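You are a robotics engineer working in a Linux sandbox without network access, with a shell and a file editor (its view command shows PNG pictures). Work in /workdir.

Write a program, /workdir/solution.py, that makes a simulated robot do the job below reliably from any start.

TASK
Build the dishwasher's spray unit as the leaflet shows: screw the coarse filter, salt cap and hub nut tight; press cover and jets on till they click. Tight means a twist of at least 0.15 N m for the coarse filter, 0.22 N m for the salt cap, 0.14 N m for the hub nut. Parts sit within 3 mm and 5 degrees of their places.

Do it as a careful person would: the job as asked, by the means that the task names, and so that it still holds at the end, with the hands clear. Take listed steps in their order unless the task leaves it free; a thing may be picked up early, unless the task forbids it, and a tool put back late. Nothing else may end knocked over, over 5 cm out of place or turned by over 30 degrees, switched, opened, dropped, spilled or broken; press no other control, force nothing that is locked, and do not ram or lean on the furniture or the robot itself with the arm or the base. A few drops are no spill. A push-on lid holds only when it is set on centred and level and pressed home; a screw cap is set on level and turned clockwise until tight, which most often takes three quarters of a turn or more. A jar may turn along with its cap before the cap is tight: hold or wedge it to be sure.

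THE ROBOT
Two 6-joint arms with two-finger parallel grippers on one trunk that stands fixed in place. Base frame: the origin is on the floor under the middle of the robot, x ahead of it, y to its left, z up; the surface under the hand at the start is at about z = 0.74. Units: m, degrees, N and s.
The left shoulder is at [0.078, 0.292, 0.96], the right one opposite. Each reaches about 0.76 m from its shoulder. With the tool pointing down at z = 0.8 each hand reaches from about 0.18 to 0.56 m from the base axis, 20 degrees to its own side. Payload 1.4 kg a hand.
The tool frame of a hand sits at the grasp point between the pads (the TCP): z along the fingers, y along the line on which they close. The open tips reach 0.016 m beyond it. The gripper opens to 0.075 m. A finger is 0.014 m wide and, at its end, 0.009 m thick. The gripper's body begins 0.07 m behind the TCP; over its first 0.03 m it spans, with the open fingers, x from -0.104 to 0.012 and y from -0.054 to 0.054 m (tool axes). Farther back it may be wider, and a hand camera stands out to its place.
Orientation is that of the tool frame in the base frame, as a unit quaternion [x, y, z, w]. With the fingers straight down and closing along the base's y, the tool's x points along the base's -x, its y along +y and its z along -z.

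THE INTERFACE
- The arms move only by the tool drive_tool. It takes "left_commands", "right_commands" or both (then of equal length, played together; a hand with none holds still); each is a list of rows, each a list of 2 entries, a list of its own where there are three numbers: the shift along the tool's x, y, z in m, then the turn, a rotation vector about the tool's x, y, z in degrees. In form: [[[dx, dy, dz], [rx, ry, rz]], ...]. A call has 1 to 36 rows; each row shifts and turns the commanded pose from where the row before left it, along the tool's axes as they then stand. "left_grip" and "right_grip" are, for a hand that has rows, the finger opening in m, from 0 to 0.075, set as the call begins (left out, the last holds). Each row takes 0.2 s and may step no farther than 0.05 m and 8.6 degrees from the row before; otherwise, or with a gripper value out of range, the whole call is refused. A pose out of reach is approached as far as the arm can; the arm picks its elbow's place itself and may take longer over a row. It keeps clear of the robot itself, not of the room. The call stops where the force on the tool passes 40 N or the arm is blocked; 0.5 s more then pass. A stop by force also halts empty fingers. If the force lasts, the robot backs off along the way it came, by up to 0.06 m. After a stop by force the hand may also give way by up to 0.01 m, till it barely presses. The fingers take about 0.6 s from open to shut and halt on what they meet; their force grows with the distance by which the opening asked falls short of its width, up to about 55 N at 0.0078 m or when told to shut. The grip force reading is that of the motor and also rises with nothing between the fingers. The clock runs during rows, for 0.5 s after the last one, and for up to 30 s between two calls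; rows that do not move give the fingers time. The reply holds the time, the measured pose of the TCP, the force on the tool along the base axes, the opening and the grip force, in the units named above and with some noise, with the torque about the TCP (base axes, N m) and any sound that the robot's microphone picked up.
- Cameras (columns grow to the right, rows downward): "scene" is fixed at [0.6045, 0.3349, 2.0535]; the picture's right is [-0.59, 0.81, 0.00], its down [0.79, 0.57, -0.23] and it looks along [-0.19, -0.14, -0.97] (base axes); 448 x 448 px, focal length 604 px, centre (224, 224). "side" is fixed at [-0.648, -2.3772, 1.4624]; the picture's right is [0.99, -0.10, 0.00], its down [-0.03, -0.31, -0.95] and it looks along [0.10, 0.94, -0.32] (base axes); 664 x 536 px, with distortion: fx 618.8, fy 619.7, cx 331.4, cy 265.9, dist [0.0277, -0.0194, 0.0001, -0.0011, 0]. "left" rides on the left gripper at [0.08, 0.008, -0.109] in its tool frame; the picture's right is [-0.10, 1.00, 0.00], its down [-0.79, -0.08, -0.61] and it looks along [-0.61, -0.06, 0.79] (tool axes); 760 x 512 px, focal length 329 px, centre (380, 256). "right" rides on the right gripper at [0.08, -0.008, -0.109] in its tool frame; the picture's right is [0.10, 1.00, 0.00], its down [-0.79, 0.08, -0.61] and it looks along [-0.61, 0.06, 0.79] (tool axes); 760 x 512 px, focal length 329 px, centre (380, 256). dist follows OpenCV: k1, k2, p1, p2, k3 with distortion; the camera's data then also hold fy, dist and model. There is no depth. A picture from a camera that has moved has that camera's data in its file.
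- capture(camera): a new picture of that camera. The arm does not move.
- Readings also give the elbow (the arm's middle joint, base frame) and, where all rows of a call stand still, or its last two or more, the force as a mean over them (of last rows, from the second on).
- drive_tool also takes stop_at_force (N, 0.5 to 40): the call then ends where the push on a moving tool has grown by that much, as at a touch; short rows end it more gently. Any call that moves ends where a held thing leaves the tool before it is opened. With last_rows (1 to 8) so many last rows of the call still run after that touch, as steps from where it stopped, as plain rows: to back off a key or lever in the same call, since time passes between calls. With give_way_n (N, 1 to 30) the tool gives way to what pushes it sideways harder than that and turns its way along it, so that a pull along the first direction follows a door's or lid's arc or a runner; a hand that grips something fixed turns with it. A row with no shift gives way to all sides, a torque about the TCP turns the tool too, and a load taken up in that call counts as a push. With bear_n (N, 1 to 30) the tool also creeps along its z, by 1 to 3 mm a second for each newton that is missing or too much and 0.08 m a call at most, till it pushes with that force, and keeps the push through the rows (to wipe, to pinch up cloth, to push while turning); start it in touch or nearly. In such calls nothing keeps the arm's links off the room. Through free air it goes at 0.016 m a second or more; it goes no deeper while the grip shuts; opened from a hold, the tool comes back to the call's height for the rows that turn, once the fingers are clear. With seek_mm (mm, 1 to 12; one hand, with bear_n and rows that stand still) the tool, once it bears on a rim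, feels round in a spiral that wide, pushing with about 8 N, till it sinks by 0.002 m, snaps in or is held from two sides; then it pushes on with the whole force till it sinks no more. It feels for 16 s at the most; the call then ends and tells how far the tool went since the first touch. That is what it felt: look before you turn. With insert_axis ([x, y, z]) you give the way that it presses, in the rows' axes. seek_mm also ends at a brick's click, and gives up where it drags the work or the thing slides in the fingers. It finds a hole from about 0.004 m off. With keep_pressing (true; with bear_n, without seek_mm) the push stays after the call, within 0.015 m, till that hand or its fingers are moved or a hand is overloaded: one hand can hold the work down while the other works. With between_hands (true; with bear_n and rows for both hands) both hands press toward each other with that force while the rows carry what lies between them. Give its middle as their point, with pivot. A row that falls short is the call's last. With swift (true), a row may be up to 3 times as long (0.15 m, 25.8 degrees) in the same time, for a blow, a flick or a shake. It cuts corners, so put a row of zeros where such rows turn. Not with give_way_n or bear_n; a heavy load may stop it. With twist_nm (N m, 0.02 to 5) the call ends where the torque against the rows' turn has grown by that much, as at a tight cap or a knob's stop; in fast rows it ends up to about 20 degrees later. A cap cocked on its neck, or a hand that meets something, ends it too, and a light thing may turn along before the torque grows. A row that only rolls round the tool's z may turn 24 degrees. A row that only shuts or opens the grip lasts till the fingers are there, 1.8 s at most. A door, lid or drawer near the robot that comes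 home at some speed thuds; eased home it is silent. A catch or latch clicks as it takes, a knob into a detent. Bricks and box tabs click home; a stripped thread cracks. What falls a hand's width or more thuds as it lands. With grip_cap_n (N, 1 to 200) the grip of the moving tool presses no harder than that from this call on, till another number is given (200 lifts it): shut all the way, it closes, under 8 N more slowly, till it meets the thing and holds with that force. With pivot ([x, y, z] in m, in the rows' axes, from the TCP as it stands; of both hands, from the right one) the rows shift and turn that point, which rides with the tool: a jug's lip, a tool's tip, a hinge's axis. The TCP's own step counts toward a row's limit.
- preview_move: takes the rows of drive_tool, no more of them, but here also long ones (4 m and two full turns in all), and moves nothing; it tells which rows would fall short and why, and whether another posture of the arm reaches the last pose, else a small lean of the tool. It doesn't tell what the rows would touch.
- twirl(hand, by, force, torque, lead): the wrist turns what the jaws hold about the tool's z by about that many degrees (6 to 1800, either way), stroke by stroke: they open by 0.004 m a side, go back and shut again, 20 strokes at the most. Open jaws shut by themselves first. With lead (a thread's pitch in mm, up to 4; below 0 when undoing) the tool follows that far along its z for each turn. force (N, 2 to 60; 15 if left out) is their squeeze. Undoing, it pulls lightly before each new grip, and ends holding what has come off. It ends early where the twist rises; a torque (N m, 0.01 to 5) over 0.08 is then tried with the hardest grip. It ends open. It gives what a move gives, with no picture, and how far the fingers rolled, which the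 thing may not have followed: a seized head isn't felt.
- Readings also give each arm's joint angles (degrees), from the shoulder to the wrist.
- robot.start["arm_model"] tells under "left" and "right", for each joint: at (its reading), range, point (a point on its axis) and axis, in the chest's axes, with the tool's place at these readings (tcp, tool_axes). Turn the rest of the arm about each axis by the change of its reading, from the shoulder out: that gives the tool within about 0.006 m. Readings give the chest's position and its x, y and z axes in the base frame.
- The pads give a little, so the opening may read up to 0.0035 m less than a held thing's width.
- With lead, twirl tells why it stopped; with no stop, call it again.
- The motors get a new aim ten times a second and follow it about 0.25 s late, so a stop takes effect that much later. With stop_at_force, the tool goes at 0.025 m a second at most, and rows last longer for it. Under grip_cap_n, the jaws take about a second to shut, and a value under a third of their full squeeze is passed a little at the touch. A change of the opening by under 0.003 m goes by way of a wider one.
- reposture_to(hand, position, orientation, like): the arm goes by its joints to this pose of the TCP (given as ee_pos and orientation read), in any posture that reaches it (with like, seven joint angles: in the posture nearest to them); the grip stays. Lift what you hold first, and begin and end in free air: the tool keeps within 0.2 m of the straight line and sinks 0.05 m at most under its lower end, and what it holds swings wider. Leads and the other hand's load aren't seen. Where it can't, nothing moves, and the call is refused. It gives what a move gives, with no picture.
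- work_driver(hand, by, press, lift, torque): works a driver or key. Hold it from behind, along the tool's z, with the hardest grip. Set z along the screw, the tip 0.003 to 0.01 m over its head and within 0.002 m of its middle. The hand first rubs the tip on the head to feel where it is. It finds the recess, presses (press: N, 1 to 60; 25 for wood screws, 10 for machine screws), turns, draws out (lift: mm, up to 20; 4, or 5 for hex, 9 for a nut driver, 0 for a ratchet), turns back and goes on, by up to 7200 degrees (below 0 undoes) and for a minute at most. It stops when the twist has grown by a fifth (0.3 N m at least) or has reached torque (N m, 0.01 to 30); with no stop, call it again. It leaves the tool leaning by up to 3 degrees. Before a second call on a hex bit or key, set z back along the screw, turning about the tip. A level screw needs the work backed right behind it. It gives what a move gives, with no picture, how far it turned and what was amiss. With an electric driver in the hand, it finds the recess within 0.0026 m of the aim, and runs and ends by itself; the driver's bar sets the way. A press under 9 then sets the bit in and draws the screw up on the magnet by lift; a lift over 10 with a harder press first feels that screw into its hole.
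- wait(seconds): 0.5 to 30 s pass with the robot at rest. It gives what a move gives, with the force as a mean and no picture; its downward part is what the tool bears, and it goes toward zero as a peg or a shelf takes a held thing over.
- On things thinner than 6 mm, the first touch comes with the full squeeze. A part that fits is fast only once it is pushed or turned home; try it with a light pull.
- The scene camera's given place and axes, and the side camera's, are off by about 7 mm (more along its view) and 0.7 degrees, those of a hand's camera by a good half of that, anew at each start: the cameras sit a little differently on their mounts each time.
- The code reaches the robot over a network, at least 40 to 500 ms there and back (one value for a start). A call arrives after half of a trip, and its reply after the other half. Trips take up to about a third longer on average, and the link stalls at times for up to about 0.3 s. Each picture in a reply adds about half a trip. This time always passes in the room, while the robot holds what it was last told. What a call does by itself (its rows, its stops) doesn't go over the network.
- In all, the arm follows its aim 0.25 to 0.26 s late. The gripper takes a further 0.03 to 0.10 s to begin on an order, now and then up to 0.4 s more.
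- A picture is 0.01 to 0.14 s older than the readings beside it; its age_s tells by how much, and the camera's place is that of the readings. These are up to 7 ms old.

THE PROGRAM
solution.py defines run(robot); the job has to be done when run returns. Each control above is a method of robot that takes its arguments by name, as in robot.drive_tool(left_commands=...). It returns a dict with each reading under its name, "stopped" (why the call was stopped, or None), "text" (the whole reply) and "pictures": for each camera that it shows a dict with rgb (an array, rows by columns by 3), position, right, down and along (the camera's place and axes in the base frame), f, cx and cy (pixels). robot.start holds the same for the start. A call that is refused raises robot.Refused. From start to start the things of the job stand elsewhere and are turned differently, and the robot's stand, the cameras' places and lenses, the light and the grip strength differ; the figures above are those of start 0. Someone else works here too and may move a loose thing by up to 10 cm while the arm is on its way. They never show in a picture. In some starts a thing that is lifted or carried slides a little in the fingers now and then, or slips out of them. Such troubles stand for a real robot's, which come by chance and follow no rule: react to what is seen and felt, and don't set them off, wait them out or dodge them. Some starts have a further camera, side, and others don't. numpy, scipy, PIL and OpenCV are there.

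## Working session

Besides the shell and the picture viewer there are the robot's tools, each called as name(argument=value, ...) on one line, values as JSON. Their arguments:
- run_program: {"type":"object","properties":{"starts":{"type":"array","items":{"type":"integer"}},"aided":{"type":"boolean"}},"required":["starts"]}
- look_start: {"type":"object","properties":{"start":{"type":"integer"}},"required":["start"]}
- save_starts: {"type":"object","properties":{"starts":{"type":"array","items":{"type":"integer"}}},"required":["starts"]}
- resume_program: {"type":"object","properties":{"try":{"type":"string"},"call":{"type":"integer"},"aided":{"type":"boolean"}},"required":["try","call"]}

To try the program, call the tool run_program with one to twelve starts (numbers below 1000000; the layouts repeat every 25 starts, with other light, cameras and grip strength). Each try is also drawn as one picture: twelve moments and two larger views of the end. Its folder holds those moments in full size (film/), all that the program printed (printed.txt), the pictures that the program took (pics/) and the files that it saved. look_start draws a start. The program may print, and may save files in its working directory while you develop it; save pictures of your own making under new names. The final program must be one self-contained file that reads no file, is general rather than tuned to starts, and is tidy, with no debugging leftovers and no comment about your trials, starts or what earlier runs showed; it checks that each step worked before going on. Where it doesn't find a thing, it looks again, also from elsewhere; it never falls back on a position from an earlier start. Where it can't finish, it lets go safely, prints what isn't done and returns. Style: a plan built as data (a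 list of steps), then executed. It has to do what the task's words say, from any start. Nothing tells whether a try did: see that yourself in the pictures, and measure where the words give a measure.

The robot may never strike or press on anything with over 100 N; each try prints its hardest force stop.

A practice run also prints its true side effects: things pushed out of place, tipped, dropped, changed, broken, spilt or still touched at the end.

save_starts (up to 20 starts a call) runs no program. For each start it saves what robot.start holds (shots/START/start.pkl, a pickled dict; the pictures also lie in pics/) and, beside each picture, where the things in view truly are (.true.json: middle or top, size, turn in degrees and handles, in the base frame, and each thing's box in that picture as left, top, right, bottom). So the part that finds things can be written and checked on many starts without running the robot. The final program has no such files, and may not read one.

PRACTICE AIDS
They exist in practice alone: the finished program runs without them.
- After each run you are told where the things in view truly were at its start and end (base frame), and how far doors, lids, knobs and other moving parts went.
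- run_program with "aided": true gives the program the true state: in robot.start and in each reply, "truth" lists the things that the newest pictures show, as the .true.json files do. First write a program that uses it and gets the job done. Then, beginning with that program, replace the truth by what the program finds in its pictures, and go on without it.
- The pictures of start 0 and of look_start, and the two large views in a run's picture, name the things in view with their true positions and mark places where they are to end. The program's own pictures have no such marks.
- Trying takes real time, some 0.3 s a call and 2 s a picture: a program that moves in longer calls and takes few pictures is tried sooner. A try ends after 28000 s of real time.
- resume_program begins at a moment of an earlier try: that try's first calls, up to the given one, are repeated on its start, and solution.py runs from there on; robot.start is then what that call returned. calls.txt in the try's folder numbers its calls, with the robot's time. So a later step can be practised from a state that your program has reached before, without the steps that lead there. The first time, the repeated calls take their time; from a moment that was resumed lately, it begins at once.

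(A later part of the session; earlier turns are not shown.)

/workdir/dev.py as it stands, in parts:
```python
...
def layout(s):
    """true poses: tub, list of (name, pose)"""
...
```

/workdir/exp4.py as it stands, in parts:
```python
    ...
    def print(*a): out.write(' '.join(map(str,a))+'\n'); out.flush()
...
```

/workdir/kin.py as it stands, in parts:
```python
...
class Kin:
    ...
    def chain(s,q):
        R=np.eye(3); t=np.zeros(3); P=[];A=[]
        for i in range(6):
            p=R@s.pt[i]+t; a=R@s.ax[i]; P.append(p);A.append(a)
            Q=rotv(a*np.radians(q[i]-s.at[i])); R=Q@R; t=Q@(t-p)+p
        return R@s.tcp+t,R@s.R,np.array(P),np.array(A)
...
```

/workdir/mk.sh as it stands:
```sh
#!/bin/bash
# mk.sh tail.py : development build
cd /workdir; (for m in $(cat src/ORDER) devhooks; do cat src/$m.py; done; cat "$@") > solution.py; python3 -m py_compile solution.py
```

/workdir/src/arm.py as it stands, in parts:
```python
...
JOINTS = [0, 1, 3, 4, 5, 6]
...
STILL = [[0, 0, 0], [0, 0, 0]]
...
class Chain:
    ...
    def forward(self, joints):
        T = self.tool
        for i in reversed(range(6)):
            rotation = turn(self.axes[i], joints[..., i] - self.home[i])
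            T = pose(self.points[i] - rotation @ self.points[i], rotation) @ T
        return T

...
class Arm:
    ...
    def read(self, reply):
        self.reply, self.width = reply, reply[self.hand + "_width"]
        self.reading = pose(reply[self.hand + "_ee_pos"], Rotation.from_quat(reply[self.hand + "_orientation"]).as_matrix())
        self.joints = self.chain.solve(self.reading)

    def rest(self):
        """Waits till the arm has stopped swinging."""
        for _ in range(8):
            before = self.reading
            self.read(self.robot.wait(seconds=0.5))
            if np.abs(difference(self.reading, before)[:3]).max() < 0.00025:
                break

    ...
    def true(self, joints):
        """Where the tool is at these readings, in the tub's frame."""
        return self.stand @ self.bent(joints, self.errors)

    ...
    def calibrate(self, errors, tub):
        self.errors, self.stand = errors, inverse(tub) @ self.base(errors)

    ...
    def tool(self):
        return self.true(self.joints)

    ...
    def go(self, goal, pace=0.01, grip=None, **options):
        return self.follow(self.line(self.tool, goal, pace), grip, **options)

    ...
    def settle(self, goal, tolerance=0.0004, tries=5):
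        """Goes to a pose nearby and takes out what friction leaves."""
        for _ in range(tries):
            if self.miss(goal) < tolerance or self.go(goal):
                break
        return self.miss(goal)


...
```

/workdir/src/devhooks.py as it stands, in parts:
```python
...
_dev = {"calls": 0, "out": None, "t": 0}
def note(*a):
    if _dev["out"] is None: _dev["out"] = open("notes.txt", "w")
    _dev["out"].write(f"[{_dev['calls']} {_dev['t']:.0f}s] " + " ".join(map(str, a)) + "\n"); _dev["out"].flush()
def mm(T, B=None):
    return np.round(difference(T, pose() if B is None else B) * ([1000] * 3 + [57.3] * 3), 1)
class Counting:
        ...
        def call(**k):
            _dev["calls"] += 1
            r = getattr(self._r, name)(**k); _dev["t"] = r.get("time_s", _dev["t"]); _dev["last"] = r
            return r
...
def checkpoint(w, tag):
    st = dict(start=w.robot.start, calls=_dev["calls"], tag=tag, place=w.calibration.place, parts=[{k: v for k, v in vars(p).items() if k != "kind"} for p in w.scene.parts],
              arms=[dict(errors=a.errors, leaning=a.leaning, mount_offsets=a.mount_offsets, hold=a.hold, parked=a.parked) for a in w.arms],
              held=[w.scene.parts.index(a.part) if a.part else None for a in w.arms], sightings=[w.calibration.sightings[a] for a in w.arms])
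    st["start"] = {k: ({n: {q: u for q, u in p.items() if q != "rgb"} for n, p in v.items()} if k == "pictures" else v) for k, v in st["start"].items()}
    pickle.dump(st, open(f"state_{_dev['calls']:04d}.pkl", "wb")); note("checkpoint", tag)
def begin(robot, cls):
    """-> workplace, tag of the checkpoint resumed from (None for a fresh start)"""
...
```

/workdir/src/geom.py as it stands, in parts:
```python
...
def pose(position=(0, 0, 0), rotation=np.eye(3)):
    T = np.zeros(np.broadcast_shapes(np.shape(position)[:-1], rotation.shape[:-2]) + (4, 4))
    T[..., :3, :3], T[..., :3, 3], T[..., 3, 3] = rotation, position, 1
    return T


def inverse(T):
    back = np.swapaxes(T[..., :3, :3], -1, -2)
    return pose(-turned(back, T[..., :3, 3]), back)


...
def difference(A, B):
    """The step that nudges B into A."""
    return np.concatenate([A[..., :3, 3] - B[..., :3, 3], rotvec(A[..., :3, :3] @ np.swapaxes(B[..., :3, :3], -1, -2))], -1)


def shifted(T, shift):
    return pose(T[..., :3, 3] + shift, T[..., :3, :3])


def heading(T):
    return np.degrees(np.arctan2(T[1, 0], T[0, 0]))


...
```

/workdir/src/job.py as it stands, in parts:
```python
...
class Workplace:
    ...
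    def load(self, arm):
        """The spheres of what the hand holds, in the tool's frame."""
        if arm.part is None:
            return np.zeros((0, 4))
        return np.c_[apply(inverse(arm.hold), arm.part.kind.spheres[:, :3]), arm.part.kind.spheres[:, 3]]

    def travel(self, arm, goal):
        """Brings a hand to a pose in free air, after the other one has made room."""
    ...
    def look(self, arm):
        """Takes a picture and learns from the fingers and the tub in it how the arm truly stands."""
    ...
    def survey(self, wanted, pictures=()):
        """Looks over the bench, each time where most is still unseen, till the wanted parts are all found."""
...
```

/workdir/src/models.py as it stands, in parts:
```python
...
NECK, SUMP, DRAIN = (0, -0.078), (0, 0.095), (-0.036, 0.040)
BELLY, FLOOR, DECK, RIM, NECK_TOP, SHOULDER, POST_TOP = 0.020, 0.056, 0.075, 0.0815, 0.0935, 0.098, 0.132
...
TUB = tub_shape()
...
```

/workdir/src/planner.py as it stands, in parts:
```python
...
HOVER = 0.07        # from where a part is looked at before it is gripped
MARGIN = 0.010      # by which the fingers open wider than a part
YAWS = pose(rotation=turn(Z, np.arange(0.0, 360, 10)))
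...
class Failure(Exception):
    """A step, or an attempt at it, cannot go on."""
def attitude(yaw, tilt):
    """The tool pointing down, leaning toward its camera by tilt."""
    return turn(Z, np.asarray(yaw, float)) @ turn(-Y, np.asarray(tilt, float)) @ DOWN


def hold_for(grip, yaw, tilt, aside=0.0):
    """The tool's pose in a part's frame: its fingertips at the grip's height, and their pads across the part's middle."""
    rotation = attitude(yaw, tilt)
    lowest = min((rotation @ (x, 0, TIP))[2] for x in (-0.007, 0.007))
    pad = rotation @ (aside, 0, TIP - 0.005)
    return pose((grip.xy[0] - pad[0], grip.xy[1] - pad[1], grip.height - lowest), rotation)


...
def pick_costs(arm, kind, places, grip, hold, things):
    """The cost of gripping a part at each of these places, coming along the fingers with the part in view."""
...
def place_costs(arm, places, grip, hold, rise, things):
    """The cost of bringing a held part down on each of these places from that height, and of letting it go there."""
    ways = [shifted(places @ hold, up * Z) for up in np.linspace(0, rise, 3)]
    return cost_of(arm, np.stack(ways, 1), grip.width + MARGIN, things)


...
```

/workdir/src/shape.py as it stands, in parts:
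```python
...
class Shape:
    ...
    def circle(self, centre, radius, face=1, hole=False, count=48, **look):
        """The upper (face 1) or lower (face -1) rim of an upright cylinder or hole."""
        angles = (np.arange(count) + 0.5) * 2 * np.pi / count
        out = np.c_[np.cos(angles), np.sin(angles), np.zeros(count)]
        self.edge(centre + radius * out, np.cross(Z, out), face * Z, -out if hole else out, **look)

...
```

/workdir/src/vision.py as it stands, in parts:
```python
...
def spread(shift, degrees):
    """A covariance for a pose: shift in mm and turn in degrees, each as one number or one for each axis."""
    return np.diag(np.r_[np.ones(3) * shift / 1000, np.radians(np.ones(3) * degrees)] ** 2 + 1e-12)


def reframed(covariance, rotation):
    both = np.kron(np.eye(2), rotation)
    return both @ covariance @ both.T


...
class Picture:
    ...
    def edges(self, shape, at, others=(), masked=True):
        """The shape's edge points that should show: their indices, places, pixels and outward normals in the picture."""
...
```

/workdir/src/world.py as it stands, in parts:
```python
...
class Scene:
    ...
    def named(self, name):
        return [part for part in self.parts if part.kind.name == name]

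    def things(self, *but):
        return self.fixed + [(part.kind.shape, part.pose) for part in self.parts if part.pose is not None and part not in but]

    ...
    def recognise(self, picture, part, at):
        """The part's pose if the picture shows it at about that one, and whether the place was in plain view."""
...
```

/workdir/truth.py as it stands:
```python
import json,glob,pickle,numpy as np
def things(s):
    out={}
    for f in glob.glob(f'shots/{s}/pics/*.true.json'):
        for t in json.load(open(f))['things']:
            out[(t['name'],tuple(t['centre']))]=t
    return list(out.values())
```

View /workdir/start0/pics/000_scene.png

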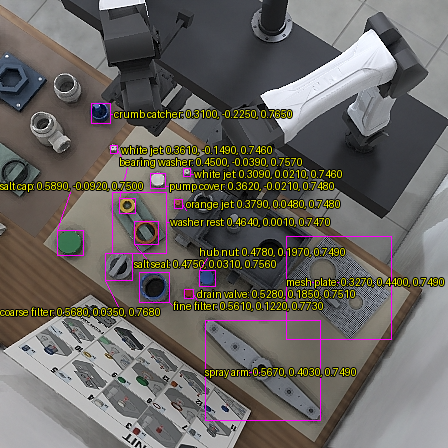

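```bash
cd /workdir && ls runs | tail -5; ls runs/012_start10; cat runs/012_start10/notes.txt; cat runs/012_start10/calls.txt | tail -5; python3 -c "
from dev import *
tub,parts=layout(10)
print(tub[:3,3],heading(tub))
for n,T in parts: print(n,(T[:3,3]*1000).round(1),((inverse(tub)@T)[:3,3]*1000).round(1),round(heading(inverse(tub)@T)))
"
```

```text
010_start7
010_start8
011_start7
012_start10
012_start8
calls.txt
film
film.png
notes.txt
pics
printed.txt
solution.py
state_0067.pkl
[2 1s] look left tub 0.92 273 [-79.   71.4   4.1  -2.2   1.1   3.5]
[4 5s] look right tub 0.95 217 [20.4 -6.1 -1.7 -0.6 -1.6 -7.4]
[8 17s] look left tub 0.79 225 [ 2.5 -2.9  0.9 -0.3 -0.1 -0.3]
[11 25s] look left tub 0.95 314 [ 1.6  0.5  0.7 -0.   0.2  0.2]
[17 34s] look left tub 0.90 278 [-0.1 -1.8  0.2 -0.2 -0.  -0.2]
[24 48s] look right tub 0.98 331 [-2.4  0.7  1.   0.4  0.1  0.1]
[27 57s] look right tub 0.77 257 [ 1.  -1.7 -0.2 -0.1  0.  -0.2]
[30 62s] look right tub 0.94 312 [-0.5 -1.   0.3 -0.1  0.  -0. ]
[30 62s] cpu 9.952442972
[33 96s] look right tub 0.00 0 [0. 0. 0. 0. 0. 0.]
[33 96s] survey right ['pump cover', 'white jet']
[37 109s] look left tub 0.00 0 [0. 0. 0. 0. 0. 0.]
[37 109s] survey left ['pump cover', 'white jet']
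[40 117s] look left tub 0.00 0 [0. 0. 0. 0. 0. 0.]
[40 117s] survey left ['pump cover', 'white jet']
[43 124s] look left tub 0.00 0 [0. 0. 0. 0. 0. 0.]
[43 124s] survey left ['pump cover', 'white jet']
[48 141s] look left tub 0.89 84 [ 2.8  1.7 -1.8 -0.2 -0.7  0. ]
[48 141s] survey left ['pump cover', 'white jet']
[52 150s] look left tub 0.76 81 [ 0.3 -0.3  0.4  0.1 -0.2  0.1]
[52 150s] survey left ['pump cover', 'white jet']
[56 162s] look left tub 0.94 185 [ 0.4  0.3  0.8 -0.1  0.2  0.2]
[56 162s] survey left ['pump cover']
[60 176s] look left tub 0.93 226 [-0.6 -0.7 -0.4 -0.2 -0.  -0.1]
[60 176s] survey left ['pump cover']
[64 191s] look right tub 0.88 242 [-0.7  0.4 -1.  -0.1 -0.   0.1]
[64 191s] survey right ['pump cover']
[67 198s] look right tub 0.98 118 [ 1.8  0.4  0.1  0.1 -0.2 -0.1]
[67 198s] survey right []
[67 198s] cpu 50.457954051
[67 198s] mesh plate [339.  333.5 740. ]
[67 198s] spray arm [509.3 322.9 740. ]
[67 198s] washer rest [ 309.1 -140.1  740. ]
[67 198s] fine filter [441.   86.6 740. ]
[67 198s] coarse filter [500.5 -96.9 740. ]
[67 198s] salt cap [ 506.5 -228.6  740. ]
[67 198s] salt seal [ 309.5 -108.3  754. ]
[67 198s] bearing washer [ 306.9 -182.8  754. ]
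[67 198s] hub nut [ 445.4 -305.9  740. ]
[67 198s] pump cover [ 195.4 -176.6  740. ]
[67 198s] drain valve [ 286.1 -240.2  740. ]
[67 198s] orange jet [184.  123.9 740. ]
[67 198s] orange jet [226.5 -43.4 740. ]
[67 198s] white jet [ 392.3 -206.4  740. ]
[67 198s] white jet [380.9 -53.8 740. ]
[67 198s] checkpoint surveyed
63 191.2 s wait
64 191.5 s capture
65 196.2 s drive_tool
66 197.5 s wait
67 197.7 s capture
[0.31 0.08 0.74] 0.0
drain valve [ 285. -239.  740.] [ -25. -324.    0.] -15
mesh plate [340. 334. 740.] [ 30. 249.   0.] 161
fine filter [441.  86. 740.] [131.   1.   0.] -139
salt seal [ 308. -108.  754.] [  -2. -193.   14.] -92
bearing washer [ 305. -182.  754.] [  -5. -267.   14.] -92
spray arm [510. 322. 740.] [200. 237.   0.] -92
pump cover [ 194. -176.  740.] [-116. -261.    0.] 90
coarse filter [498. -97. 740.] [ 188. -182.    0.] -112
salt cap [ 505. -229.  740.] [ 195. -314.    0.] -172
hub nut [ 444. -305.  740.] [ 134. -390.    0.] 99
orange jet [225. -43. 740.] [ -85. -128.    0.] -107
orange jet [183. 124. 740.] [-127.   39.    0.] -26
white jet [379. -54. 740.] [  69. -139.    0.] 158
white jet [ 391. -206.  740.] [  81. -291.    0.] 88
crumb catcher [ 260. -325.  740.] [ -50. -410.    0.] -90
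trap body [ 368. -375.  740.] [  58. -460.    0.] 80
trap bottom [ 260. -415.  740.] [ -50. -500.    0.] -78
```

```bash
cd /workdir && ls runs/012_start10/film runs/012_start10/pics; ls tmp; cat an9.py; cat truth.py
```

```text
runs/012_start10/film:
00_0s.png
01_11s.png
02_24s.png
03_39s.png
04_56s.png
05_94s.png
06_109s.png
07_123s.png
08_141s.png
09_160s.png
10_186s.png
11_198s.png

runs/012_start10/pics:
000_left.json
000_left.png
000_right.json
000_right.png
000_scene.json
000_scene.png
000_side.json
000_side.png
002_left.json
002_left.png
004_right.json
004_right.png
011_left.json
011_left.png
015_left.json
015_left.png
022_left.json
022_left.png
031_right.json
031_right.png
035_right.json
035_right.png
039_right.json
039_right.png
043_right.json
043_right.png
049_left.json
049_left.png
053_left.json
053_left.png
057_left.json
057_left.png
063_left.json
063_left.png
069_left.json
069_left.png
074_left.json
074_left.png
079_left.json
079_left.png
084_right.json
084_right.png
088_right.json
088_right.png
a.png
an1.pkl
an2.pkl
an4.pkl
an5_0.pkl
an5_1.pkl
b.png
ba1.pkl
ba_0.png
ba_1.png
ba_10.png
ba_11.png
ba_12.png
ba_13.png
ba_14.png
ba_15.png
ba_16.png
ba_17.png
ba_18.png
ba_19.png
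ba_2.png
ba_3.png
ba_4.png
ba_5.png
ba_6.png
ba_7.png
ba_8.png
ba_9.png
cams0.pkl
scenes.png
tubs.pkl
views.pkl
from an8 import *
def hold2(g,tilt,roll,aside,h):
    R=turn(-Y,float(tilt))@turn(X,float(roll))@DOWN; w=g.width/2+.004
    low=min((R@(x,y,TIP))[2] for x in(-.007,.007) for y in(-w-.004,w+.004)); pad=R@(aside,0,TIP-.005)
    return pose((-pad[0],-pad[1],h-low),R)
Y5=pose(rotation=turn(Z,np.arange(0.,360,7.5)))
for s in(0,4,5,6,10,20,23,14,12,16):
    arms,S=setup(s)
    for p in S.parts:
        if p.pose is None or p.kind.name not in('orange jet','white jet','pump cover'): continue
        g=p.kind.grips[0]
        if min(pick_costs(a,p.kind,p.pose@YAWS,g,hold_for(g,0,t),S.things()).min() for a in arms for t in(0,-10,-20,20,30,40))<8: continue
        print(s,p.kind.name,p.pose[:2,3]*1000,'base',(inverse(S.fixed[3][1])@p.pose)[:2,3]*1000); o=[]
        for a in arms:
            for tilt in range(-30,51,10):
                for roll in(-30,-20,-10,0,10,20,30):
                    for aside in(-.004,0,.004):
                        T=p.pose@Y5@hold2(g,tilt,roll,aside,.002); ok=a.chain.slack(a.aim(T))>1
                        if ok.any():
                            G=gaps(T[ok],hand_spheres(g.width+.008),S.things(p),-1); k=np.argmax(G.min(1)); o.append((round(G[k].min()*1000,1),a.hand[0],tilt,roll,aside*1000,np.flatnonzero(ok)[k]*7.5,int(G[k].argmin())))
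        o.sort(reverse=True)
        for r in(0,10,20): print('    roll<=',r,[x for x in o if abs(x[3])<=r][:2])
import json,glob,pickle,numpy as np
def things(s):
    out={}
    for f in glob.glob(f'shots/{s}/pics/*.true.json'):
        for t in json.load(open(f))['things']:
            out[(t['name'],tuple(t['centre']))]=t
    return list(out.values())
```

View /workdir/runs/012_start10/pics/015_left.png

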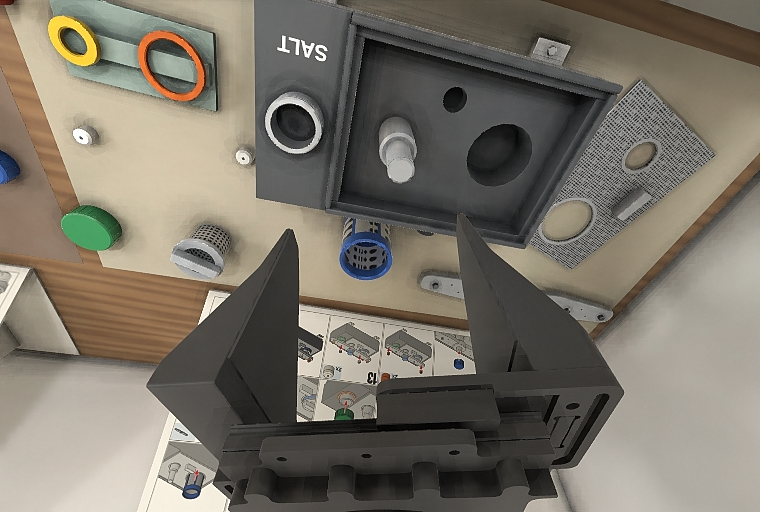

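View /workdir/runs/012_start10/film/11_198s.png

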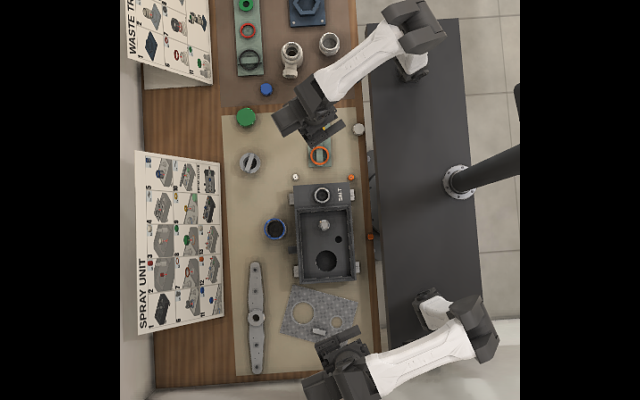

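```bash
cd /workdir && python3 -c "
import json
d=json.load(open('shots/10/pics/000_scene.true.json'))
print(d.keys())
for t in d['things']: print({k:v for k,v in t.items() if k!='box'})
" | cut -c1-260; cat runs/012_start10/printed.txt | head -60 | cut -c1-300
```

```text
dict_keys(['time_s', 'things'])
{'name': 'drain valve', 'centre': [0.285, -0.239, 0.751], 'size': [0.018, 0.018, 0.022], 'yaw': -15.0, 'tilt': 0, 'foot_top_z': [0.74, 0.762]}
{'name': 'mesh plate', 'centre': [0.34, 0.334, 0.749], 'size': [0.186, 0.136, 0.019], 'yaw': 161.0, 'tilt': 0, 'foot_top_z': [0.74, 0.759]}
{'name': 'fine filter', 'centre': [0.441, 0.086, 0.773], 'size': [0.056, 0.056, 0.066], 'yaw': -139.0, 'tilt': 0, 'foot_top_z': [0.74, 0.806]}
{'name': 'salt seal', 'centre': [0.308, -0.108, 0.756], 'size': [0.052, 0.052, 0.005], 'yaw': -92.0, 'tilt': 0, 'foot_top_z': [0.754, 0.759]}
{'name': 'bearing washer', 'centre': [0.305, -0.182, 0.757], 'size': [0.034, 0.034, 0.006], 'yaw': -92.0, 'tilt': 0, 'foot_top_z': [0.754, 0.76]}
{'name': 'spray arm', 'centre': [0.51, 0.322, 0.749], 'size': [0.3, 0.046, 0.018], 'yaw': -92.0, 'tilt': 0, 'foot_top_z': [0.74, 0.758]}
{'name': 'pump cover', 'centre': [0.194, -0.176, 0.748], 'size': [0.032, 0.032, 0.016], 'yaw': 90.0, 'tilt': 0, 'foot_top_z': [0.74, 0.756]}
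{'name': 'coarse filter', 'centre': [0.498, -0.097, 0.768], 'size': [0.056, 0.056, 0.056], 'yaw': -112.0, 'tilt': 0, 'foot_top_z': [0.74, 0.796]}
{'name': 'salt cap', 'centre': [0.505, -0.229, 0.75], 'size': [0.052, 0.052, 0.02], 'yaw': -172.0, 'tilt': 0, 'foot_top_z': [0.74, 0.76]}
{'name': 'hub nut', 'centre': [0.444, -0.305, 0.749], 'size': [0.033, 0.033, 0.018], 'yaw': 99.0, 'tilt': 0, 'foot_top_z': [0.74, 0.758]}
{'name': 'orange jet', 'centre': [0.225, -0.043, 0.748], 'size': [0.016, 0.016, 0.016], 'yaw': -107.0, 'tilt': 0, 'foot_top_z': [0.74, 0.756]}
{'name': 'orange jet', 'centre': [0.183, 0.124, 0.748], 'size': [0.016, 0.016, 0.016], 'yaw': -26.0, 'tilt': 0, 'foot_top_z': [0.74, 0.756]}
{'name': 'white jet', 'centre': [0.379, -0.054, 0.746], 'size': [0.016, 0.016, 0.013], 'yaw': 158.0, 'tilt': 0, 'foot_top_z': [0.74, 0.753]}
{'name': 'white jet', 'centre': [0.391, -0.206, 0.746], 'size': [0.016, 0.016, 0.013], 'yaw': 88.0, 'tilt': 0, 'foot_top_z': [0.74, 0.753]}
{'name': 'crumb catcher', 'centre': [0.26, -0.325, 0.765], 'size': [0.04, 0.04, 0.05], 'yaw': -90.0, 'tilt': 0, 'foot_top_z': [0.74, 0.79]}
{'name': 'trap body', 'centre': [0.368, -0.375, 0.779], 'size': [0.089, 0.058, 0.078], 'yaw': 80.0, 'tilt': 0, 'foot_top_z': [0.74, 0.818]}
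missing []
```

```bash
cd /workdir && cat > src/skills.py <<'EOF'


# ---------------------------------------------------------------- gripping and setting down

SQUEEZE = 35   # N


class Hands(Workplace):
    """Gripping, carrying and setting down."""

    def options(self, part, seats, rise, tilts):
        """The ways to grip a part and bring it to one of the seats, cheapest first."""
        grip, found = part.kind.grips[0], []
        places = part.pose[None] if grip.yaws else part.pose @ YAWS
        for arm in self.arms:
            for tilt in tilts:
                for yaw in grip.yaws or (0,):
                    hold = hold_for(grip, yaw, tilt)
                    picks = pick_costs(arm, part.kind, places, grip, hold, self.scene.things())
                    puts = place_costs(arm, seats, grip, hold, rise, self.scene.things(part))
                    found.append((picks.min() + puts.min() + abs(tilt) / 5, arm, grip, hold, places[picks.argmin()], seats[puts.argmin()]))
        return sorted(found, key=lambda option: option[0])

    def pick(self, arm, part, grip, hold):
        self.travel(arm, part.pose @ hold @ pose(-HOVER * Z))
        picture = self.picture(arm, self.look(arm))
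        found = self.scene.recognise(picture, part, part.pose)[0]
        if found is None:
            raise Failure("not there")
        note("pick", part.kind.name, "refit", mm(found, part.pose))
        part.pose = found
        goal = part.pose @ hold
        near = goal @ pose(-(part.kind.face - grip.height + 0.006) * Z)
        arm.go(near, 0.015, grip.width + MARGIN)
        note("near", arm.settle(near))
        stopped = arm.go(goal, 0.005, stop_at_force=10)
        note("down", stopped, mm(arm.tool, goal))
        arm.settle(goal)
        note("settled", mm(arm.tool, goal))
        before = arm.tool
        arm.call([STILL], 0, grip_cap_n=SQUEEZE)
        note("shut", arm.width, arm.reply[arm.hand + "_gripper_force"], mm(arm.tool, before))
        arm.part, arm.hold, part.pose, part.loose = part, inverse(part.pose) @ before, None, False
        arm.go(shifted(arm.tool, 0.03 * Z), 0.008)
        note("lifted", arm.width, arm.reply["stopped"])

    def in_hand(self, arm, picture):
        at, kind = arm.tool @ inverse(arm.hold), arm.part.kind
        doubt = reframed(spread((2, 0.6, 0.8), (0.7, 2, 1 * bool(kind.period))), arm.tool[:3, :3])
        fit = picture.fit(kind.shape, at, doubt, reach=8)
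        note("in hand %.2f %d" % (fit.share, fit.count), mm(inverse(arm.tool) @ fit.pose, inverse(arm.hold)))
        return fit
EOF
echo "geom shape models parts vision arm world planner job skills" > src/ORDER
cat >> src/devhooks.py <<'EOF'
def snap(name, picture, items, z=2, box=(180, 60, 580, 380)):
    im = cv2.resize(np.clip(picture.rgb[:, :, ::-1], 0, 255).astype('uint8'), None, fx=z, fy=z, interpolation=cv2.INTER_CUBIC)
    for k, (shape, at) in enumerate(items):
        for u in picture.edges(shape, at, [o for o in items if o[1] is not at])[2]: cv2.circle(im, np.int32(((u + .5) * z - .5) * 16), 12, [(0, 255, 0), (255, 0, 255), (0, 255, 255)][k % 3], -1, cv2.LINE_AA, 4)
    cv2.imwrite(f"v{_dev['calls']:04d}_{name}.jpg", im[box[1] * z:box[3] * z, box[0] * z:box[2] * z], [1, 90])
def said(r): return (r["stopped"], {k: v for k, v in r.items() if not k.startswith(("left_", "right_", "chest")) and k not in ("text", "pictures", "stopped", "time_s", "truth")})
EOF
cat > exp6.py <<'EOF'
def run(robot):
    w,tag=begin(robot,Hands)
    if tag is None:
        w.survey(w.scene.parts,w.calibrate()); checkpoint(w,'surveyed')
    part=w.scene.named('drain valve')[0]
    cost,arm,grip,hold,place,seat=w.options(part,pose((*DRAIN,FLOOR-0.008))@YAWS,0.06,(0,))[0]
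    note(cost,arm.hand,mm(seat)); part.pose=place
    w.pick(arm,part,grip,hold)
    above=pose((*DRAIN,FLOOR+0.008),seat[:3,:3])
    w.travel(arm,above@arm.hold)
    pic=w.picture(arm,w.look(arm)); fit=w.in_hand(arm,pic); snap('hover',pic,[(part.kind.shape,fit.pose),(TUB,pose())])
    arm.hold=inverse(fit.pose)@arm.tool
    near=pose((*DRAIN,FLOOR+0.003),seat[:3,:3])
    note(arm.settle(near@arm.hold))
    checkpoint(w,'valve over')
    st=arm.go(pose((*DRAIN,FLOOR-0.03),seat[:3,:3])@arm.hold,0.003,stop_at_force=8)
    note(said(arm.reply),mm(arm.tool@inverse(arm.hold))); note(arm.reply['text'])
    arm.call([STILL],grip.width+MARGIN); note(said(arm.reply),mm(arm.tool@inverse(arm.hold)))
    at=arm.tool@inverse(arm.hold); arm.part=None
    arm.go(shifted(arm.tool,0.04*Z),0.01)
    pic=w.picture(arm,w.look(arm)); fit=pic.fit(part.kind.shape,at,spread(2,1),[(TUB,pose())],reach=5); snap('done',pic,[(part.kind.shape,fit.pose),(TUB,pose())]); note(fit.share,mm(fit.pose))
    part.pose=fit.pose; checkpoint(w,'valve')
EOF
./mk.sh exp6.py && echo ok
```

```text
ok
```

run_program(starts=[7,2])

```text
start 7: the program crashed; ended at 82 s after 30 calls; force stops 0; side effects: none; picture: runs/013_start7/film.png
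truly, at the start (base frame, m): drain valve middle [0.546, -0.075, 0.751], turned -20.0 degrees; mesh plate middle [0.389, 0.328, 0.749], turned -102.0 degrees; fine filter middle [0.629, -0.019, 0.773], turned 4.0 degrees; salt seal middle [0.48, -0.118, 0.756], turned -90.0 degrees; bearing washer middle [0.48, -0.192, 0.757], turned -90.0 degrees; spray arm middle [0.581, 0.282, 0.749], turned -100.0 degrees; pump cover middle [0.542, 0.005, 0.748], turned 175.0 degrees; coarse filter middle [0.332, -0.112, 0.768], turned 176.0 degrees; salt cap middle [0.583, -0.271, 0.75], turned -34.0 degrees; hub nut middle [0.314, -0.195, 0.749], turned 26.0 degrees; orange jet middle [0.377, -0.171, 0.748], turned -4.0 degrees; orange jet middle [0.554, -0.133, 0.748], turned -116.0 degrees; white jet middle [0.648, -0.128, 0.746], turned -159.0 degrees; white jet middle [0.415, -0.06, 0.746], turned -141.0 degrees; crumb catcher middle [0.36, -0.325, 0.765], turned -90.0 degrees; washer rest middle [0.48, -0.15, 0.747], turned -90.0 degrees
truly, at the end (base frame, m): drain valve middle [0.546, -0.075, 0.751], turned -20.0 degrees; mesh plate middle [0.389, 0.328, 0.749], turned -102.0 degrees; fine filter middle [0.629, -0.019, 0.773], turned 4.0 degrees; salt seal middle [0.48, -0.118, 0.756], turned -90.0 degrees; bearing washer middle [0.48, -0.192, 0.757], turned -90.0 degrees; spray arm middle [0.581, 0.282, 0.749], turned -100.0 degrees; pump cover middle [0.542, 0.005, 0.748], turned 175.0 degrees; coarse filter middle [0.332, -0.112, 0.768], turned 176.0 degrees; salt cap middle [0.583, -0.271, 0.75], turned -34.0 degrees; hub nut middle [0.314, -0.195, 0.749], turned 26.0 degrees; orange jet middle [0.377, -0.171, 0.748], turned -4.0 degrees; orange jet middle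 [0.554, -0.133, 0.748], turned -116.0 degrees; white jet middle [0.648, -0.128, 0.746], turned -159.0 degrees; white jet middle [0.415, -0.06, 0.746], turned -141.0 degrees; trap bottom middle [0.36, -0.415, 0.768], turned -78.0 degrees; crumb catcher middle [0.36, -0.325, 0.765], turned -90.0 degrees
Traceback (most recent call last):
  File "solution.py", line 1300, in run
    w.pick(arm,part,grip,hold)
    ~~~~~~^^^^^^^^^^^^^^^^^^^^
  File "solution.py", line 1223, in pick
    self.travel(arm, part.pose @ hold @ pose(-HOVER * Z))
    ~~~~~~~~~~~^^^^^^^^^^^^^^^^^^^^^^^^^^^^^^^^^^^^^^^^^^
  File "solution.py", line 1109, in travel
    self.fly(arm, goal)
    ~~~~~~~~^^^^^^^^^^^
  File "solution.py", line 1113, in fly
    path = route(arm, goal, spheres, self.obstacles(arm), 0.03 if arm.part else 0.04)
  File "solution.py", line 1044, in route
    raise Failure("no free way for the " + arm.hand + " hand")
<run_path>.Failure: no free way for the left hand

start 2: the program ran to its end; ended at 152 s after 73 calls; force stops 0; side effects: none; picture: runs/013_start2/film.png
truly, at the start (base frame, m): drain valve middle [0.325, -0.035, 0.751], turned 83.0 degrees; mesh plate middle [0.348, 0.451, 0.749], turned -80.0 degrees; fine filter middle [0.469, 0.171, 0.773], turned -165.0 degrees; salt seal middle [0.415, -0.057, 0.756], turned -106.0 degrees; bearing washer middle [0.394, -0.128, 0.757], turned -106.0 degrees; spray arm middle [0.525, 0.412, 0.749], turned 79.0 degrees; pump cover middle [0.319, 0.061, 0.748], turned 5.0 degrees; coarse filter middle [0.532, -0.132, 0.768], turned 3.0 degrees; salt cap middle [0.533, -0.016, 0.75], turned 79.0 degrees; hub nut middle [0.315, -0.161, 0.749], turned 168.0 degrees; orange jet middle [0.521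, 0.075, 0.748], turned -19.0 degrees; white jet middle [0.417, -0.182, 0.746], turned -5.0 degrees; white jet middle [0.242, -0.15, 0.746], turned 67.0 degrees; crumb catcher middle [0.26, -0.225, 0.765], turned -90.0 degrees; trap body middle [0.368, -0.275, 0.779], turned 80.0 degrees; washer rest middle [0.406, -0.087, 0.747], turned -106.0 degrees
truly, at the end (base frame, m): drain valve middle [0.274, 0.225, 0.792], turned -162.0 degrees; mesh plate middle [0.348, 0.451, 0.749], turned -80.0 degrees; fine filter middle [0.469, 0.171, 0.773], turned -165.0 degrees; salt seal middle [0.415, -0.057, 0.756], turned -106.0 degrees; bearing washer middle [0.394, -0.128, 0.757], turned -106.0 degrees; spray arm middle [0.525, 0.412, 0.749], turned 79.0 degrees; pump cover middle [0.319, 0.061, 0.748], turned 5.0 degrees; coarse filter middle [0.532, -0.132, 0.768], turned 3.0 degrees; salt cap middle [0.533, -0.016, 0.75], turned 79.0 degrees; hub nut middle [0.315, -0.161, 0.749], turned 168.0 degrees; orange jet middle [0.521, 0.075, 0.748], turned -19.0 degrees; white jet middle [0.417, -0.182, 0.746], turned -5.0 degrees; white jet middle [0.242, -0.15, 0.746], turned 67.0 degrees; trap bottom middle [0.26, -0.315, 0.768], turned -78.0 degrees; trap body middle [0.368, -0.275, 0.779], turned 80.0 degrees; crumb catcher middle [0.26, -0.225, 0.765], turned -90.0 degrees
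```

```bash
cd /workdir && tail -4 runs/013_start7/notes.txt; sed -n '/surveyed/,$p' runs/013_start2/notes.txt | cut -c1-400; ls runs/013_start2; python3 -c "
import cv2,glob,numpy as np
cv2.imwrite('tmp/a.png',np.hstack([cv2.imread(f) for f in sorted(glob.glob('runs/013_start2/v*.jpg'))]))"
```

```text
[24 50s] look right tub 0.94 309 [ 0.1 -1.8 -1.3 -0.3 -0.2 -0.3]
[27 56s] look right tub 1.00 297 [-1.2  0.3  0.2 -0.   0.1  0.1]
[27 56s] checkpoint surveyed
[27 56s] 1000.9295806894058 left [-36.  40.  48.   0.   0.  70.]
[35 92s] checkpoint surveyed
[35 92s] 2.249818337902193 left [-36.  40.  48.   0.   0.  70.]
[44 110s] look left tub 0.92 11 [-0.  -0.  -0.  -0.1 -0.   0.1]
[44 110s] pick drain valve refit [-0.9 -0.3 -0.  -0.  -0.   0. ]
[50 116s] near 0.0015434615523776333
[51 118s] down None [-0.5  0.9  0.3  0.  -0.  -0.4]
[56 122s] settled [ 1.9  0.5 -0.8 -0.2 -0.   0.4]
[57 124s] shut 0.0164 31.2 [ 1.2 -1.1  1.6 -0.3 -0.2  0.4]
[58 126s] lifted 0.0164 None
[63 138s] look left tub 0.91 140 [-1.7 -0.4  0.9 -0.3  0.2 -0.1]
[63 138s] in hand 1.00 42 [ 3.   1.6  0.6 -0.1 -0.6 -0. ]
[68 144s] 0.0008808025431351538
[68 144s] checkpoint valve over
[69 147s] ("stopped in row 11 (left hand): the force on the tool changed by as much as was asked; the commanded pose now lies on the row's line, as far along as the tool got", {"left joints allow a turn about the tool's z of": [210.0, -30.0], 'head pan, tilt': [19.5, 64.5], 'stopped in row 11 (left hand)': "the force on the tool changed by as much as was asked; the commanded pose now lies on the r
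[69 147s] time_s: 147.2
left_ee_pos: [0.275, 0.2275, 0.8144]
left_orientation: [-0.586, 0.81, -0.026, 0.0]
left_wrist_force: [-0.9, -0.2, 1.0]
left_moment: [0.04, -0.01, -0.01]
left_width: 0.0164
left_gripper_force: 30.6
left_joint angles: [6.0, 3.6, 0.0, 142.7, 31.7, 87.7, 77.9]
left_elbow: [0.0938, 0.2946, 1.2236]
right_ee_pos: [0.2506, -0.3668, 1.0289]
right_orientation: [0.171, 0.985, 0.008, -0.007]
right_wrist_force: [0.3, -0.3, 0.3]
right_moment: [-0.02, -0.03, 0.01]
right_width: 0.0752
right_gripper_force: 0.1
right_joint angles: [-19.9, -4.0, 0.0, 97.4, 87.5, 89.2, -0.2]
right_elbow: [0.0624, -0.2997, 1.225]
left joints allow a turn about the tool's z of: [210.0, -30.0]
chest position: [0.0001, 0.0, 0.9602]
chest axes: [[1.0, 0.0, 0.0], [0.0, 1.0, 0.0], [0.0, 0.0, 1.0]]
head pan, tilt: [19.5, 64.5]
stopped in row 11 (left hand): the force on the tool changed by as much as was asked; the commanded pose now lies on the row's line, as far along as the tool got
[70 148s] (None, {"left joints allow a turn about the tool's z of": [210.0, -30.0], 'head pan, tilt': [19.5, 64.5]}) [-37.1  40.2  44.6   0.2  -0.2  70.1]
[73 152s] look left tub 0.84 183 [ 0.5  0.6  0.6 -0.2 -0.1  0.1]
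[73 152s] 1.0 [-36.6  39.8  44.3   0.4  -0.1  70.1]
[73 152s] checkpoint valve
calls.txt
film
film.png
notes.txt
pics
printed.txt
solution.py
state_0035.pkl
state_0068.pkl
state_0073.pkl
v0063_hover.jpg
v0073_done.jpg
```

View /workdir/tmp/a.png

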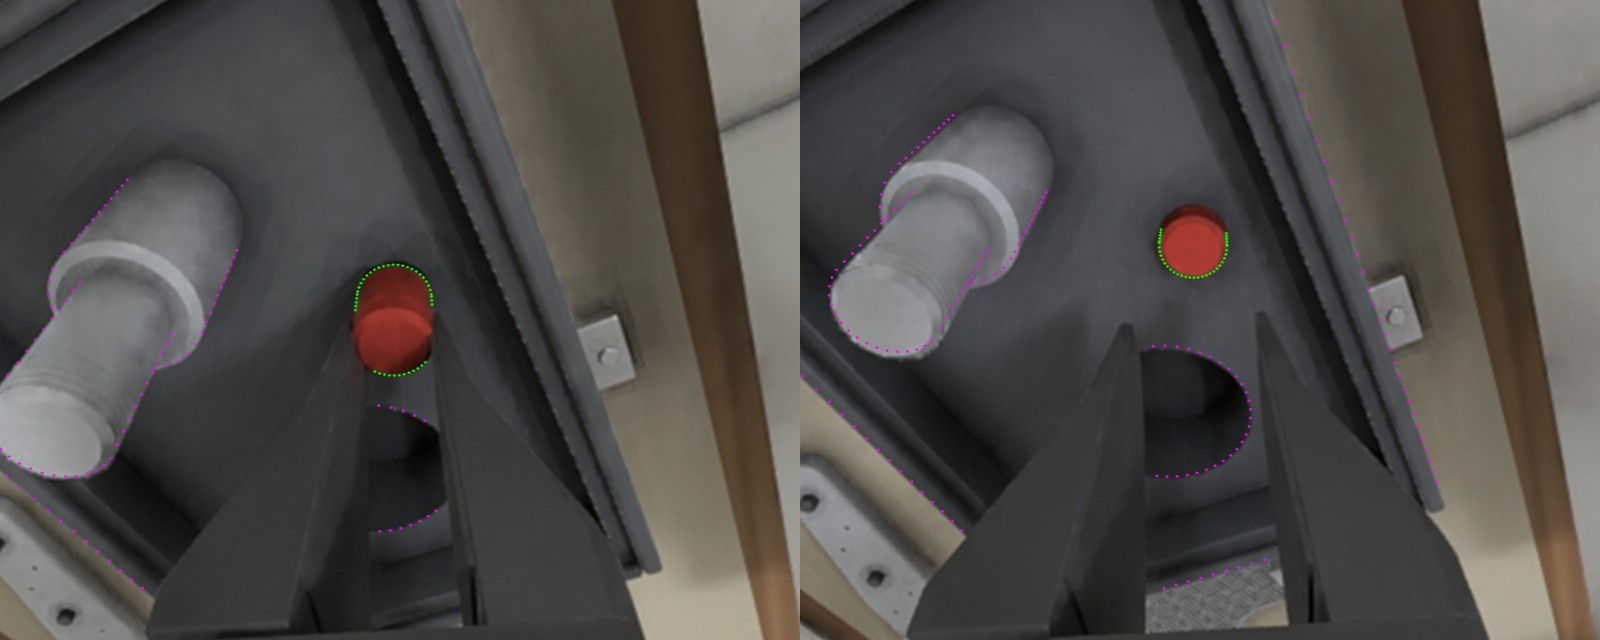

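```bash
cd /workdir && cat > exp7.py <<'EOF'
def run(robot):
    w,tag=begin(robot,Hands); arm=w.arms[0]; rng=np.random.default_rng(0); log=[]
    for xy,yaw in(((-0.03,0.0),70),((0.12,0.1),20),((0,-0.1),0)):
        w.travel(arm,pose((*xy,0.2),attitude(yaw,0))); arm.rest()
        # command tracked in its own frame
        q0=arm.joints.copy(); cmd=q0.copy(); ser=[]
        for k in range(40):
            step=rng.choice([-1,1],6)*rng.choice([0.1,0.25,0.5,0.8,1.2],6) if k else np.ones(6)
            step-=0.25*(cmd-q0)*(np.abs(cmd-q0)>1.5)
            A,B=arm.chain.forward(np.array([cmd,cmd+step])); d=difference(B,A); b=A[:3,:3].T; n=2
            arm.call([[(b@d[:3]/n).tolist(),np.degrees(b@d[3:]/n).tolist()]]*n); cmd=cmd+step; q1=arm.joints.copy()
            arm.read(w.robot.wait(seconds=0.5)); ser.append((cmd.copy(),q1,arm.joints.copy(),np.array(arm.reply['left_joint angles'])[JOINTS]))
        log.append(ser)
    pickle.dump(log,open('fr.pkl','wb'))
EOF
./mk.sh exp7.py; echo /workdir/runs/013_start2/state_0073.pkl > tmp/resume.txt
```

```text
(no output)
```

resume_program(try="013_start2", call=73)

```text
start 2: the program ran to its end; ended at 434 s after 248 calls; force stops 0; side effects: none; picture: runs/014_start2/film.png
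truly, at the start (base frame, m): drain valve middle [0.325, -0.035, 0.751], turned 83.0 degrees; mesh plate middle [0.348, 0.451, 0.749], turned -80.0 degrees; fine filter middle [0.469, 0.171, 0.773], turned -165.0 degrees; salt seal middle [0.415, -0.057, 0.756], turned -106.0 degrees; bearing washer middle [0.394, -0.128, 0.757], turned -106.0 degrees; spray arm middle [0.525, 0.412, 0.749], turned 79.0 degrees; pump cover middle [0.319, 0.061, 0.748], turned 5.0 degrees; coarse filter middle [0.532, -0.132, 0.768], turned 3.0 degrees; salt cap middle [0.533, -0.016, 0.75], turned 79.0 degrees; hub nut middle [0.315, -0.161, 0.749], turned 168.0 degrees; orange jet middle [0.521, 0.075, 0.748], turned -19.0 degrees; white jet middle [0.417, -0.182, 0.746], turned -5.0 degrees; white jet middle [0.242, -0.15, 0.746], turned 67.0 degrees; crumb catcher middle [0.26, -0.225, 0.765], turned -90.0 degrees; trap body middle [0.368, -0.275, 0.779], turned 80.0 degrees; washer rest middle [0.406, -0.087, 0.747], turned -106.0 degrees
truly, at the end (base frame, m): drain valve middle [0.275, 0.223, 0.801], turned -175.0 degrees; mesh plate middle [0.348, 0.451, 0.749], turned -80.0 degrees; fine filter middle [0.469, 0.171, 0.773], turned -165.0 degrees; salt seal middle [0.415, -0.057, 0.756], turned -106.0 degrees; bearing washer middle [0.394, -0.128, 0.757], turned -106.0 degrees; spray arm middle [0.525, 0.412, 0.749], turned 79.0 degrees; pump cover middle [0.319, 0.061, 0.748], turned 5.0 degrees; coarse filter middle [0.532, -0.132, 0.768], turned 3.0 degrees; salt cap middle [0.533, -0.016, 0.75], turned 79.0 degrees; hub nut middle [0.315, -0.161, 0.749], turned 168.0 degrees; orange jet middle [0.521, 0.075, 0.748], turned -19.0 degrees; white jet middle [0.417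, -0.182, 0.746], turned -5.0 degrees; white jet middle [0.242, -0.15, 0.746], turned 67.0 degrees; trap bottom middle [0.26, -0.315, 0.768], turned -78.0 degrees; washer rest middle [0.406, -0.087, 0.747], turned -106.0 degrees; trap body middle [0.368, -0.275, 0.779], turned 80.0 degrees
```

```bash
cd /workdir && cat runs/014_start2/notes.txt | cut -c1-200; sed -n '60,80p' runs/014_start2/calls.txt; sed -n '66,74p' runs/013_start2/calls.txt; cat > an10.py <<'EOF'
import pickle,numpy as np,sys
np.set_printoptions(precision=2,suppress=True,linewidth=200)
L=pickle.load(open(sys.argv[1],'rb'))
for ser in L:
    c,q1,q,qr=map(np.array,zip(*ser)); print(q[0])
    d=np.diff(c,axis=0); e=(c-q)[1:]; m=np.diff(q,axis=0)
    for j in range(6):
        up=(m[:,j]>.1); dn=(m[:,j]<-.1)
        print(j,'play %.2f'%((e[up,j].mean()-e[dn,j].mean())/2),'sd %.2f %.2f'%(e[up,j].std(),e[dn,j].std()),'n',up.sum(),dn.sum(),'late %.3f'%np.abs(q-q1)[:,j].max(), 'noise vs reading %.2f'%(q-qr)[:,j].std())
c,q1,q,qr=map(np.array,zip(*L[0]))
for k in range(1,22): print((c[k]-c[k-1]),(q[k]-q[k-1]),(c[k]-q[k]))
EOF
python3 an10.py runs/014_start2/fr.pkl
```

```text
60 134.2 s drive_tool
61 135.4 s wait
62 136.5 s wait
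63 136.7 s capture
64 139.0 s drive_tool
65 139.9 s drive_tool
66 140.8 s drive_tool
67 141.6 s drive_tool
68 142.4 s drive_tool
69 144.6 s drive_tool
70 145.7 s drive_tool
71 147.8 s drive_tool
72 148.9 s wait
73 149.0 s capture
74 150.3 s wait
75 152.4 s drive_tool
76 153.5 s wait
77 154.6 s drive_tool
78 155.8 s wait
79 156.8 s drive_tool
80 158.0 s wait
66 142.4 s drive_tool
67 143.3 s drive_tool
68 144.2 s drive_tool
69 147.2 s drive_tool
70 148.2 s drive_tool
71 150.3 s drive_tool
72 151.5 s wait
73 151.6 s capture
[ 17.95  -5.51 120.18  66.4   88.93  89.43]
0 play 0.09 sd 0.16 0.19 n 20 13 late 0.452 noise vs reading 0.06
1 play 0.16 sd 0.23 0.16 n 15 16 late 0.429 noise vs reading 0.06
2 play 0.19 sd 0.14 0.18 n 16 16 late 0.120 noise vs reading 0.06
3 play 0.19 sd 0.20 0.22 n 15 16 late 0.138 noise vs reading 0.05
4 play 0.20 sd 0.16 0.13 n 17 14 late 0.395 noise vs reading 0.06
5 play 0.12 sd 0.23 0.22 n 20 14 late 0.163 noise vs reading 0.07
[-0.42 31.04 76.27 72.95 88.2  21.12]
0 play 0.11 sd 0.11 0.12 n 14 14 late 0.161 noise vs reading 0.04
1 play 0.24 sd 0.23 0.29 n 16 12 late 0.205 noise vs reading 0.06
2 play 0.04 sd 0.22 0.26 n 15 20 late 0.475 noise vs reading 0.09
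3 play 0.09 sd 0.22 0.24 n 17 16 late 0.317 noise vs reading 0.07
4 play 0.18 sd 0.12 0.14 n 13 15 late 0.154 noise vs reading 0.05
5 play 0.15 sd 0.11 0.18 n 17 12 late 0.130 noise vs reading 0.05
[36.5  18.95 92.78 68.97 88.46 37.73]
0 play 0.14 sd 0.09 0.10 n 15 21 late 0.085 noise vs reading 0.04
1 play 0.26 sd 0.26 0.19 n 12 13 late 0.208 noise vs reading 0.05
2 play 0.13 sd 0.21 0.21 n 18 16 late 0.150 noise vs reading 0.06
3 play 0.24 sd 0.13 0.19 n 15 20 late 0.254 noise vs reading 0.06
4 play 0.20 sd 0.09 0.19 n 13 15 late 0.115 noise vs reading 0.06
5 play 0.13 sd 0.16 0.22 n 17 13 late 0.156 noise vs reading 0.05
[ 0.1  0.1  0.1 -1.2 -0.8 -1.2] [ 0.11  0.54 -0.01 -0.93 -0.58 -1.36] [-0.1   0.05  0.38 -0.44 -0.34  0.03]
[0.5  1.2  0.25 1.2  0.8  0.1 ] [0.47 1.24 0.35 1.02 0.51 0.2 ] [-0.07  0.    0.28 -0.26 -0.05 -0.06]
[-1.6  -0.47  0.1  -1.2   0.1   0.5 ] [-1.49 -0.52  0.3  -0.98  0.12  0.08] [-0.18  0.05  0.08 -0.47 -0.07  0.35]
[-0.1  -0.56 -0.1  -0.8  -0.5  -0.8 ] [ 0.03 -0.38  0.02 -0.63 -0.03 -0.03] [-0.32 -0.13 -0.04 -0.65 -0.54 -0.42]
[-1.2   1.2   0.25 -0.8  -1.2   0.8 ] [-1.    0.39  0.13 -1.23 -1.13  0.31] [-0.52  0.68  0.08 -0.21 -0.62  0.07]
[ 0.5   0.18  0.8  -0.05  0.25 -0.25] [ 0.21  0.58  0.35  0.22  0.01 -0.06] [-0.23  0.29  0.53 -0.48 -0.38 -0.12]
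[-0.5  -0.91  0.2   0.96 -0.25  0.25] [-0.22 -0.43  0.45  0.46 -0.06  0.34] [-0.5  -0.19  0.27  0.02 -0.57 -0.2 ]
[ 0.25  0.77 -0.4  -0.25  0.8  -0.8 ] [ 0.16  0.13 -0.11  0.03  0.33 -0.41] [-0.41  0.44 -0.02 -0.26 -0.09 -0.59]
[-0.25 -0.88 -1.35  1.2  -0.1   0.1 ] [-0.16 -0.64 -1.09  1.08 -0.07 -0.15] [-0.5   0.21 -0.27 -0.14 -0.12 -0.35]
[ 1.2  -1.21  0.8  -0.25  0.8  -0.1 ] [ 0.64 -1.04  0.45 -0.1   0.49 -0.23] [ 0.05  0.04  0.07 -0.29  0.19 -0.21]
[ 0.8  -0.5   0.79 -0.25  1.2  -0.8 ] [ 0.88 -0.39  0.58 -0.09  1.38 -0.93] [-0.03 -0.07  0.28 -0.45  0.01 -0.09]
[ 0.8  -0.1  -0.11  0.8  -1.33 -1.2 ] [ 0.93 -0.39  0.13  0.32 -0.82 -0.98] [-0.16  0.21  0.05  0.04 -0.49 -0.3 ]
[-0.1  -0.5  -1.78  0.8  -0.25 -0.6 ] [-0.09  0.03 -1.79  1.25 -0.26 -0.82] [-0.16 -0.31  0.05 -0.41 -0.48 -0.08]
[ 0.5   0.5  -0.5  -0.5   0.25  1.55] [ 0.34 -0.19 -0.08 -0.41 -0.08  1.18] [-0.01  0.38 -0.37 -0.5  -0.15  0.29]
[-1.68 -1.2  -0.1   0.1   0.1   0.8 ] [-1.34 -1.04 -0.21  0.06  0.24  0.96] [-0.34  0.22 -0.26 -0.46 -0.29  0.13]
[ 0.1  1.2  0.1  1.2  1.2 -1.2] [-0.03  1.26 -0.27  1.27  1.02 -1.09] [-0.22  0.16  0.11 -0.53 -0.11  0.02]
[-0.25 -1.2   0.25  0.01 -0.77  0.71] [-0.26 -0.98  0.15 -0.04 -0.39  0.31] [-0.21 -0.06  0.21 -0.48 -0.49  0.42]
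[ 0.5   0.5  -0.8   0.01  0.1  -1.2 ] [ 0.18 -0.04 -0.18 -0.04 -0.21 -0.96] [ 0.12  0.48 -0.41 -0.43 -0.18  0.18]
[ 0.5  -0.1   1.2   0.31 -0.25  0.68] [ 0.53  0.03  0.63  0.23 -0.03  0.43] [ 0.09  0.35  0.16 -0.35 -0.4   0.44]
[-0.25  0.1  -0.5   0.63  0.8   0.51] [-0.14  0.04 -0.12  0.52  0.35  0.53] [-0.03  0.4  -0.23 -0.24  0.05  0.42]
[ 0.1  -0.5  -0.8  -0.98 -0.24  0.25] [ 0.26 -0.27 -0.68 -0.43  0.1   0.58] [-0.18  0.17 -0.35 -0.79 -0.29  0.09]cat: runs/014_start2/notes.txt: No such file or directory
```

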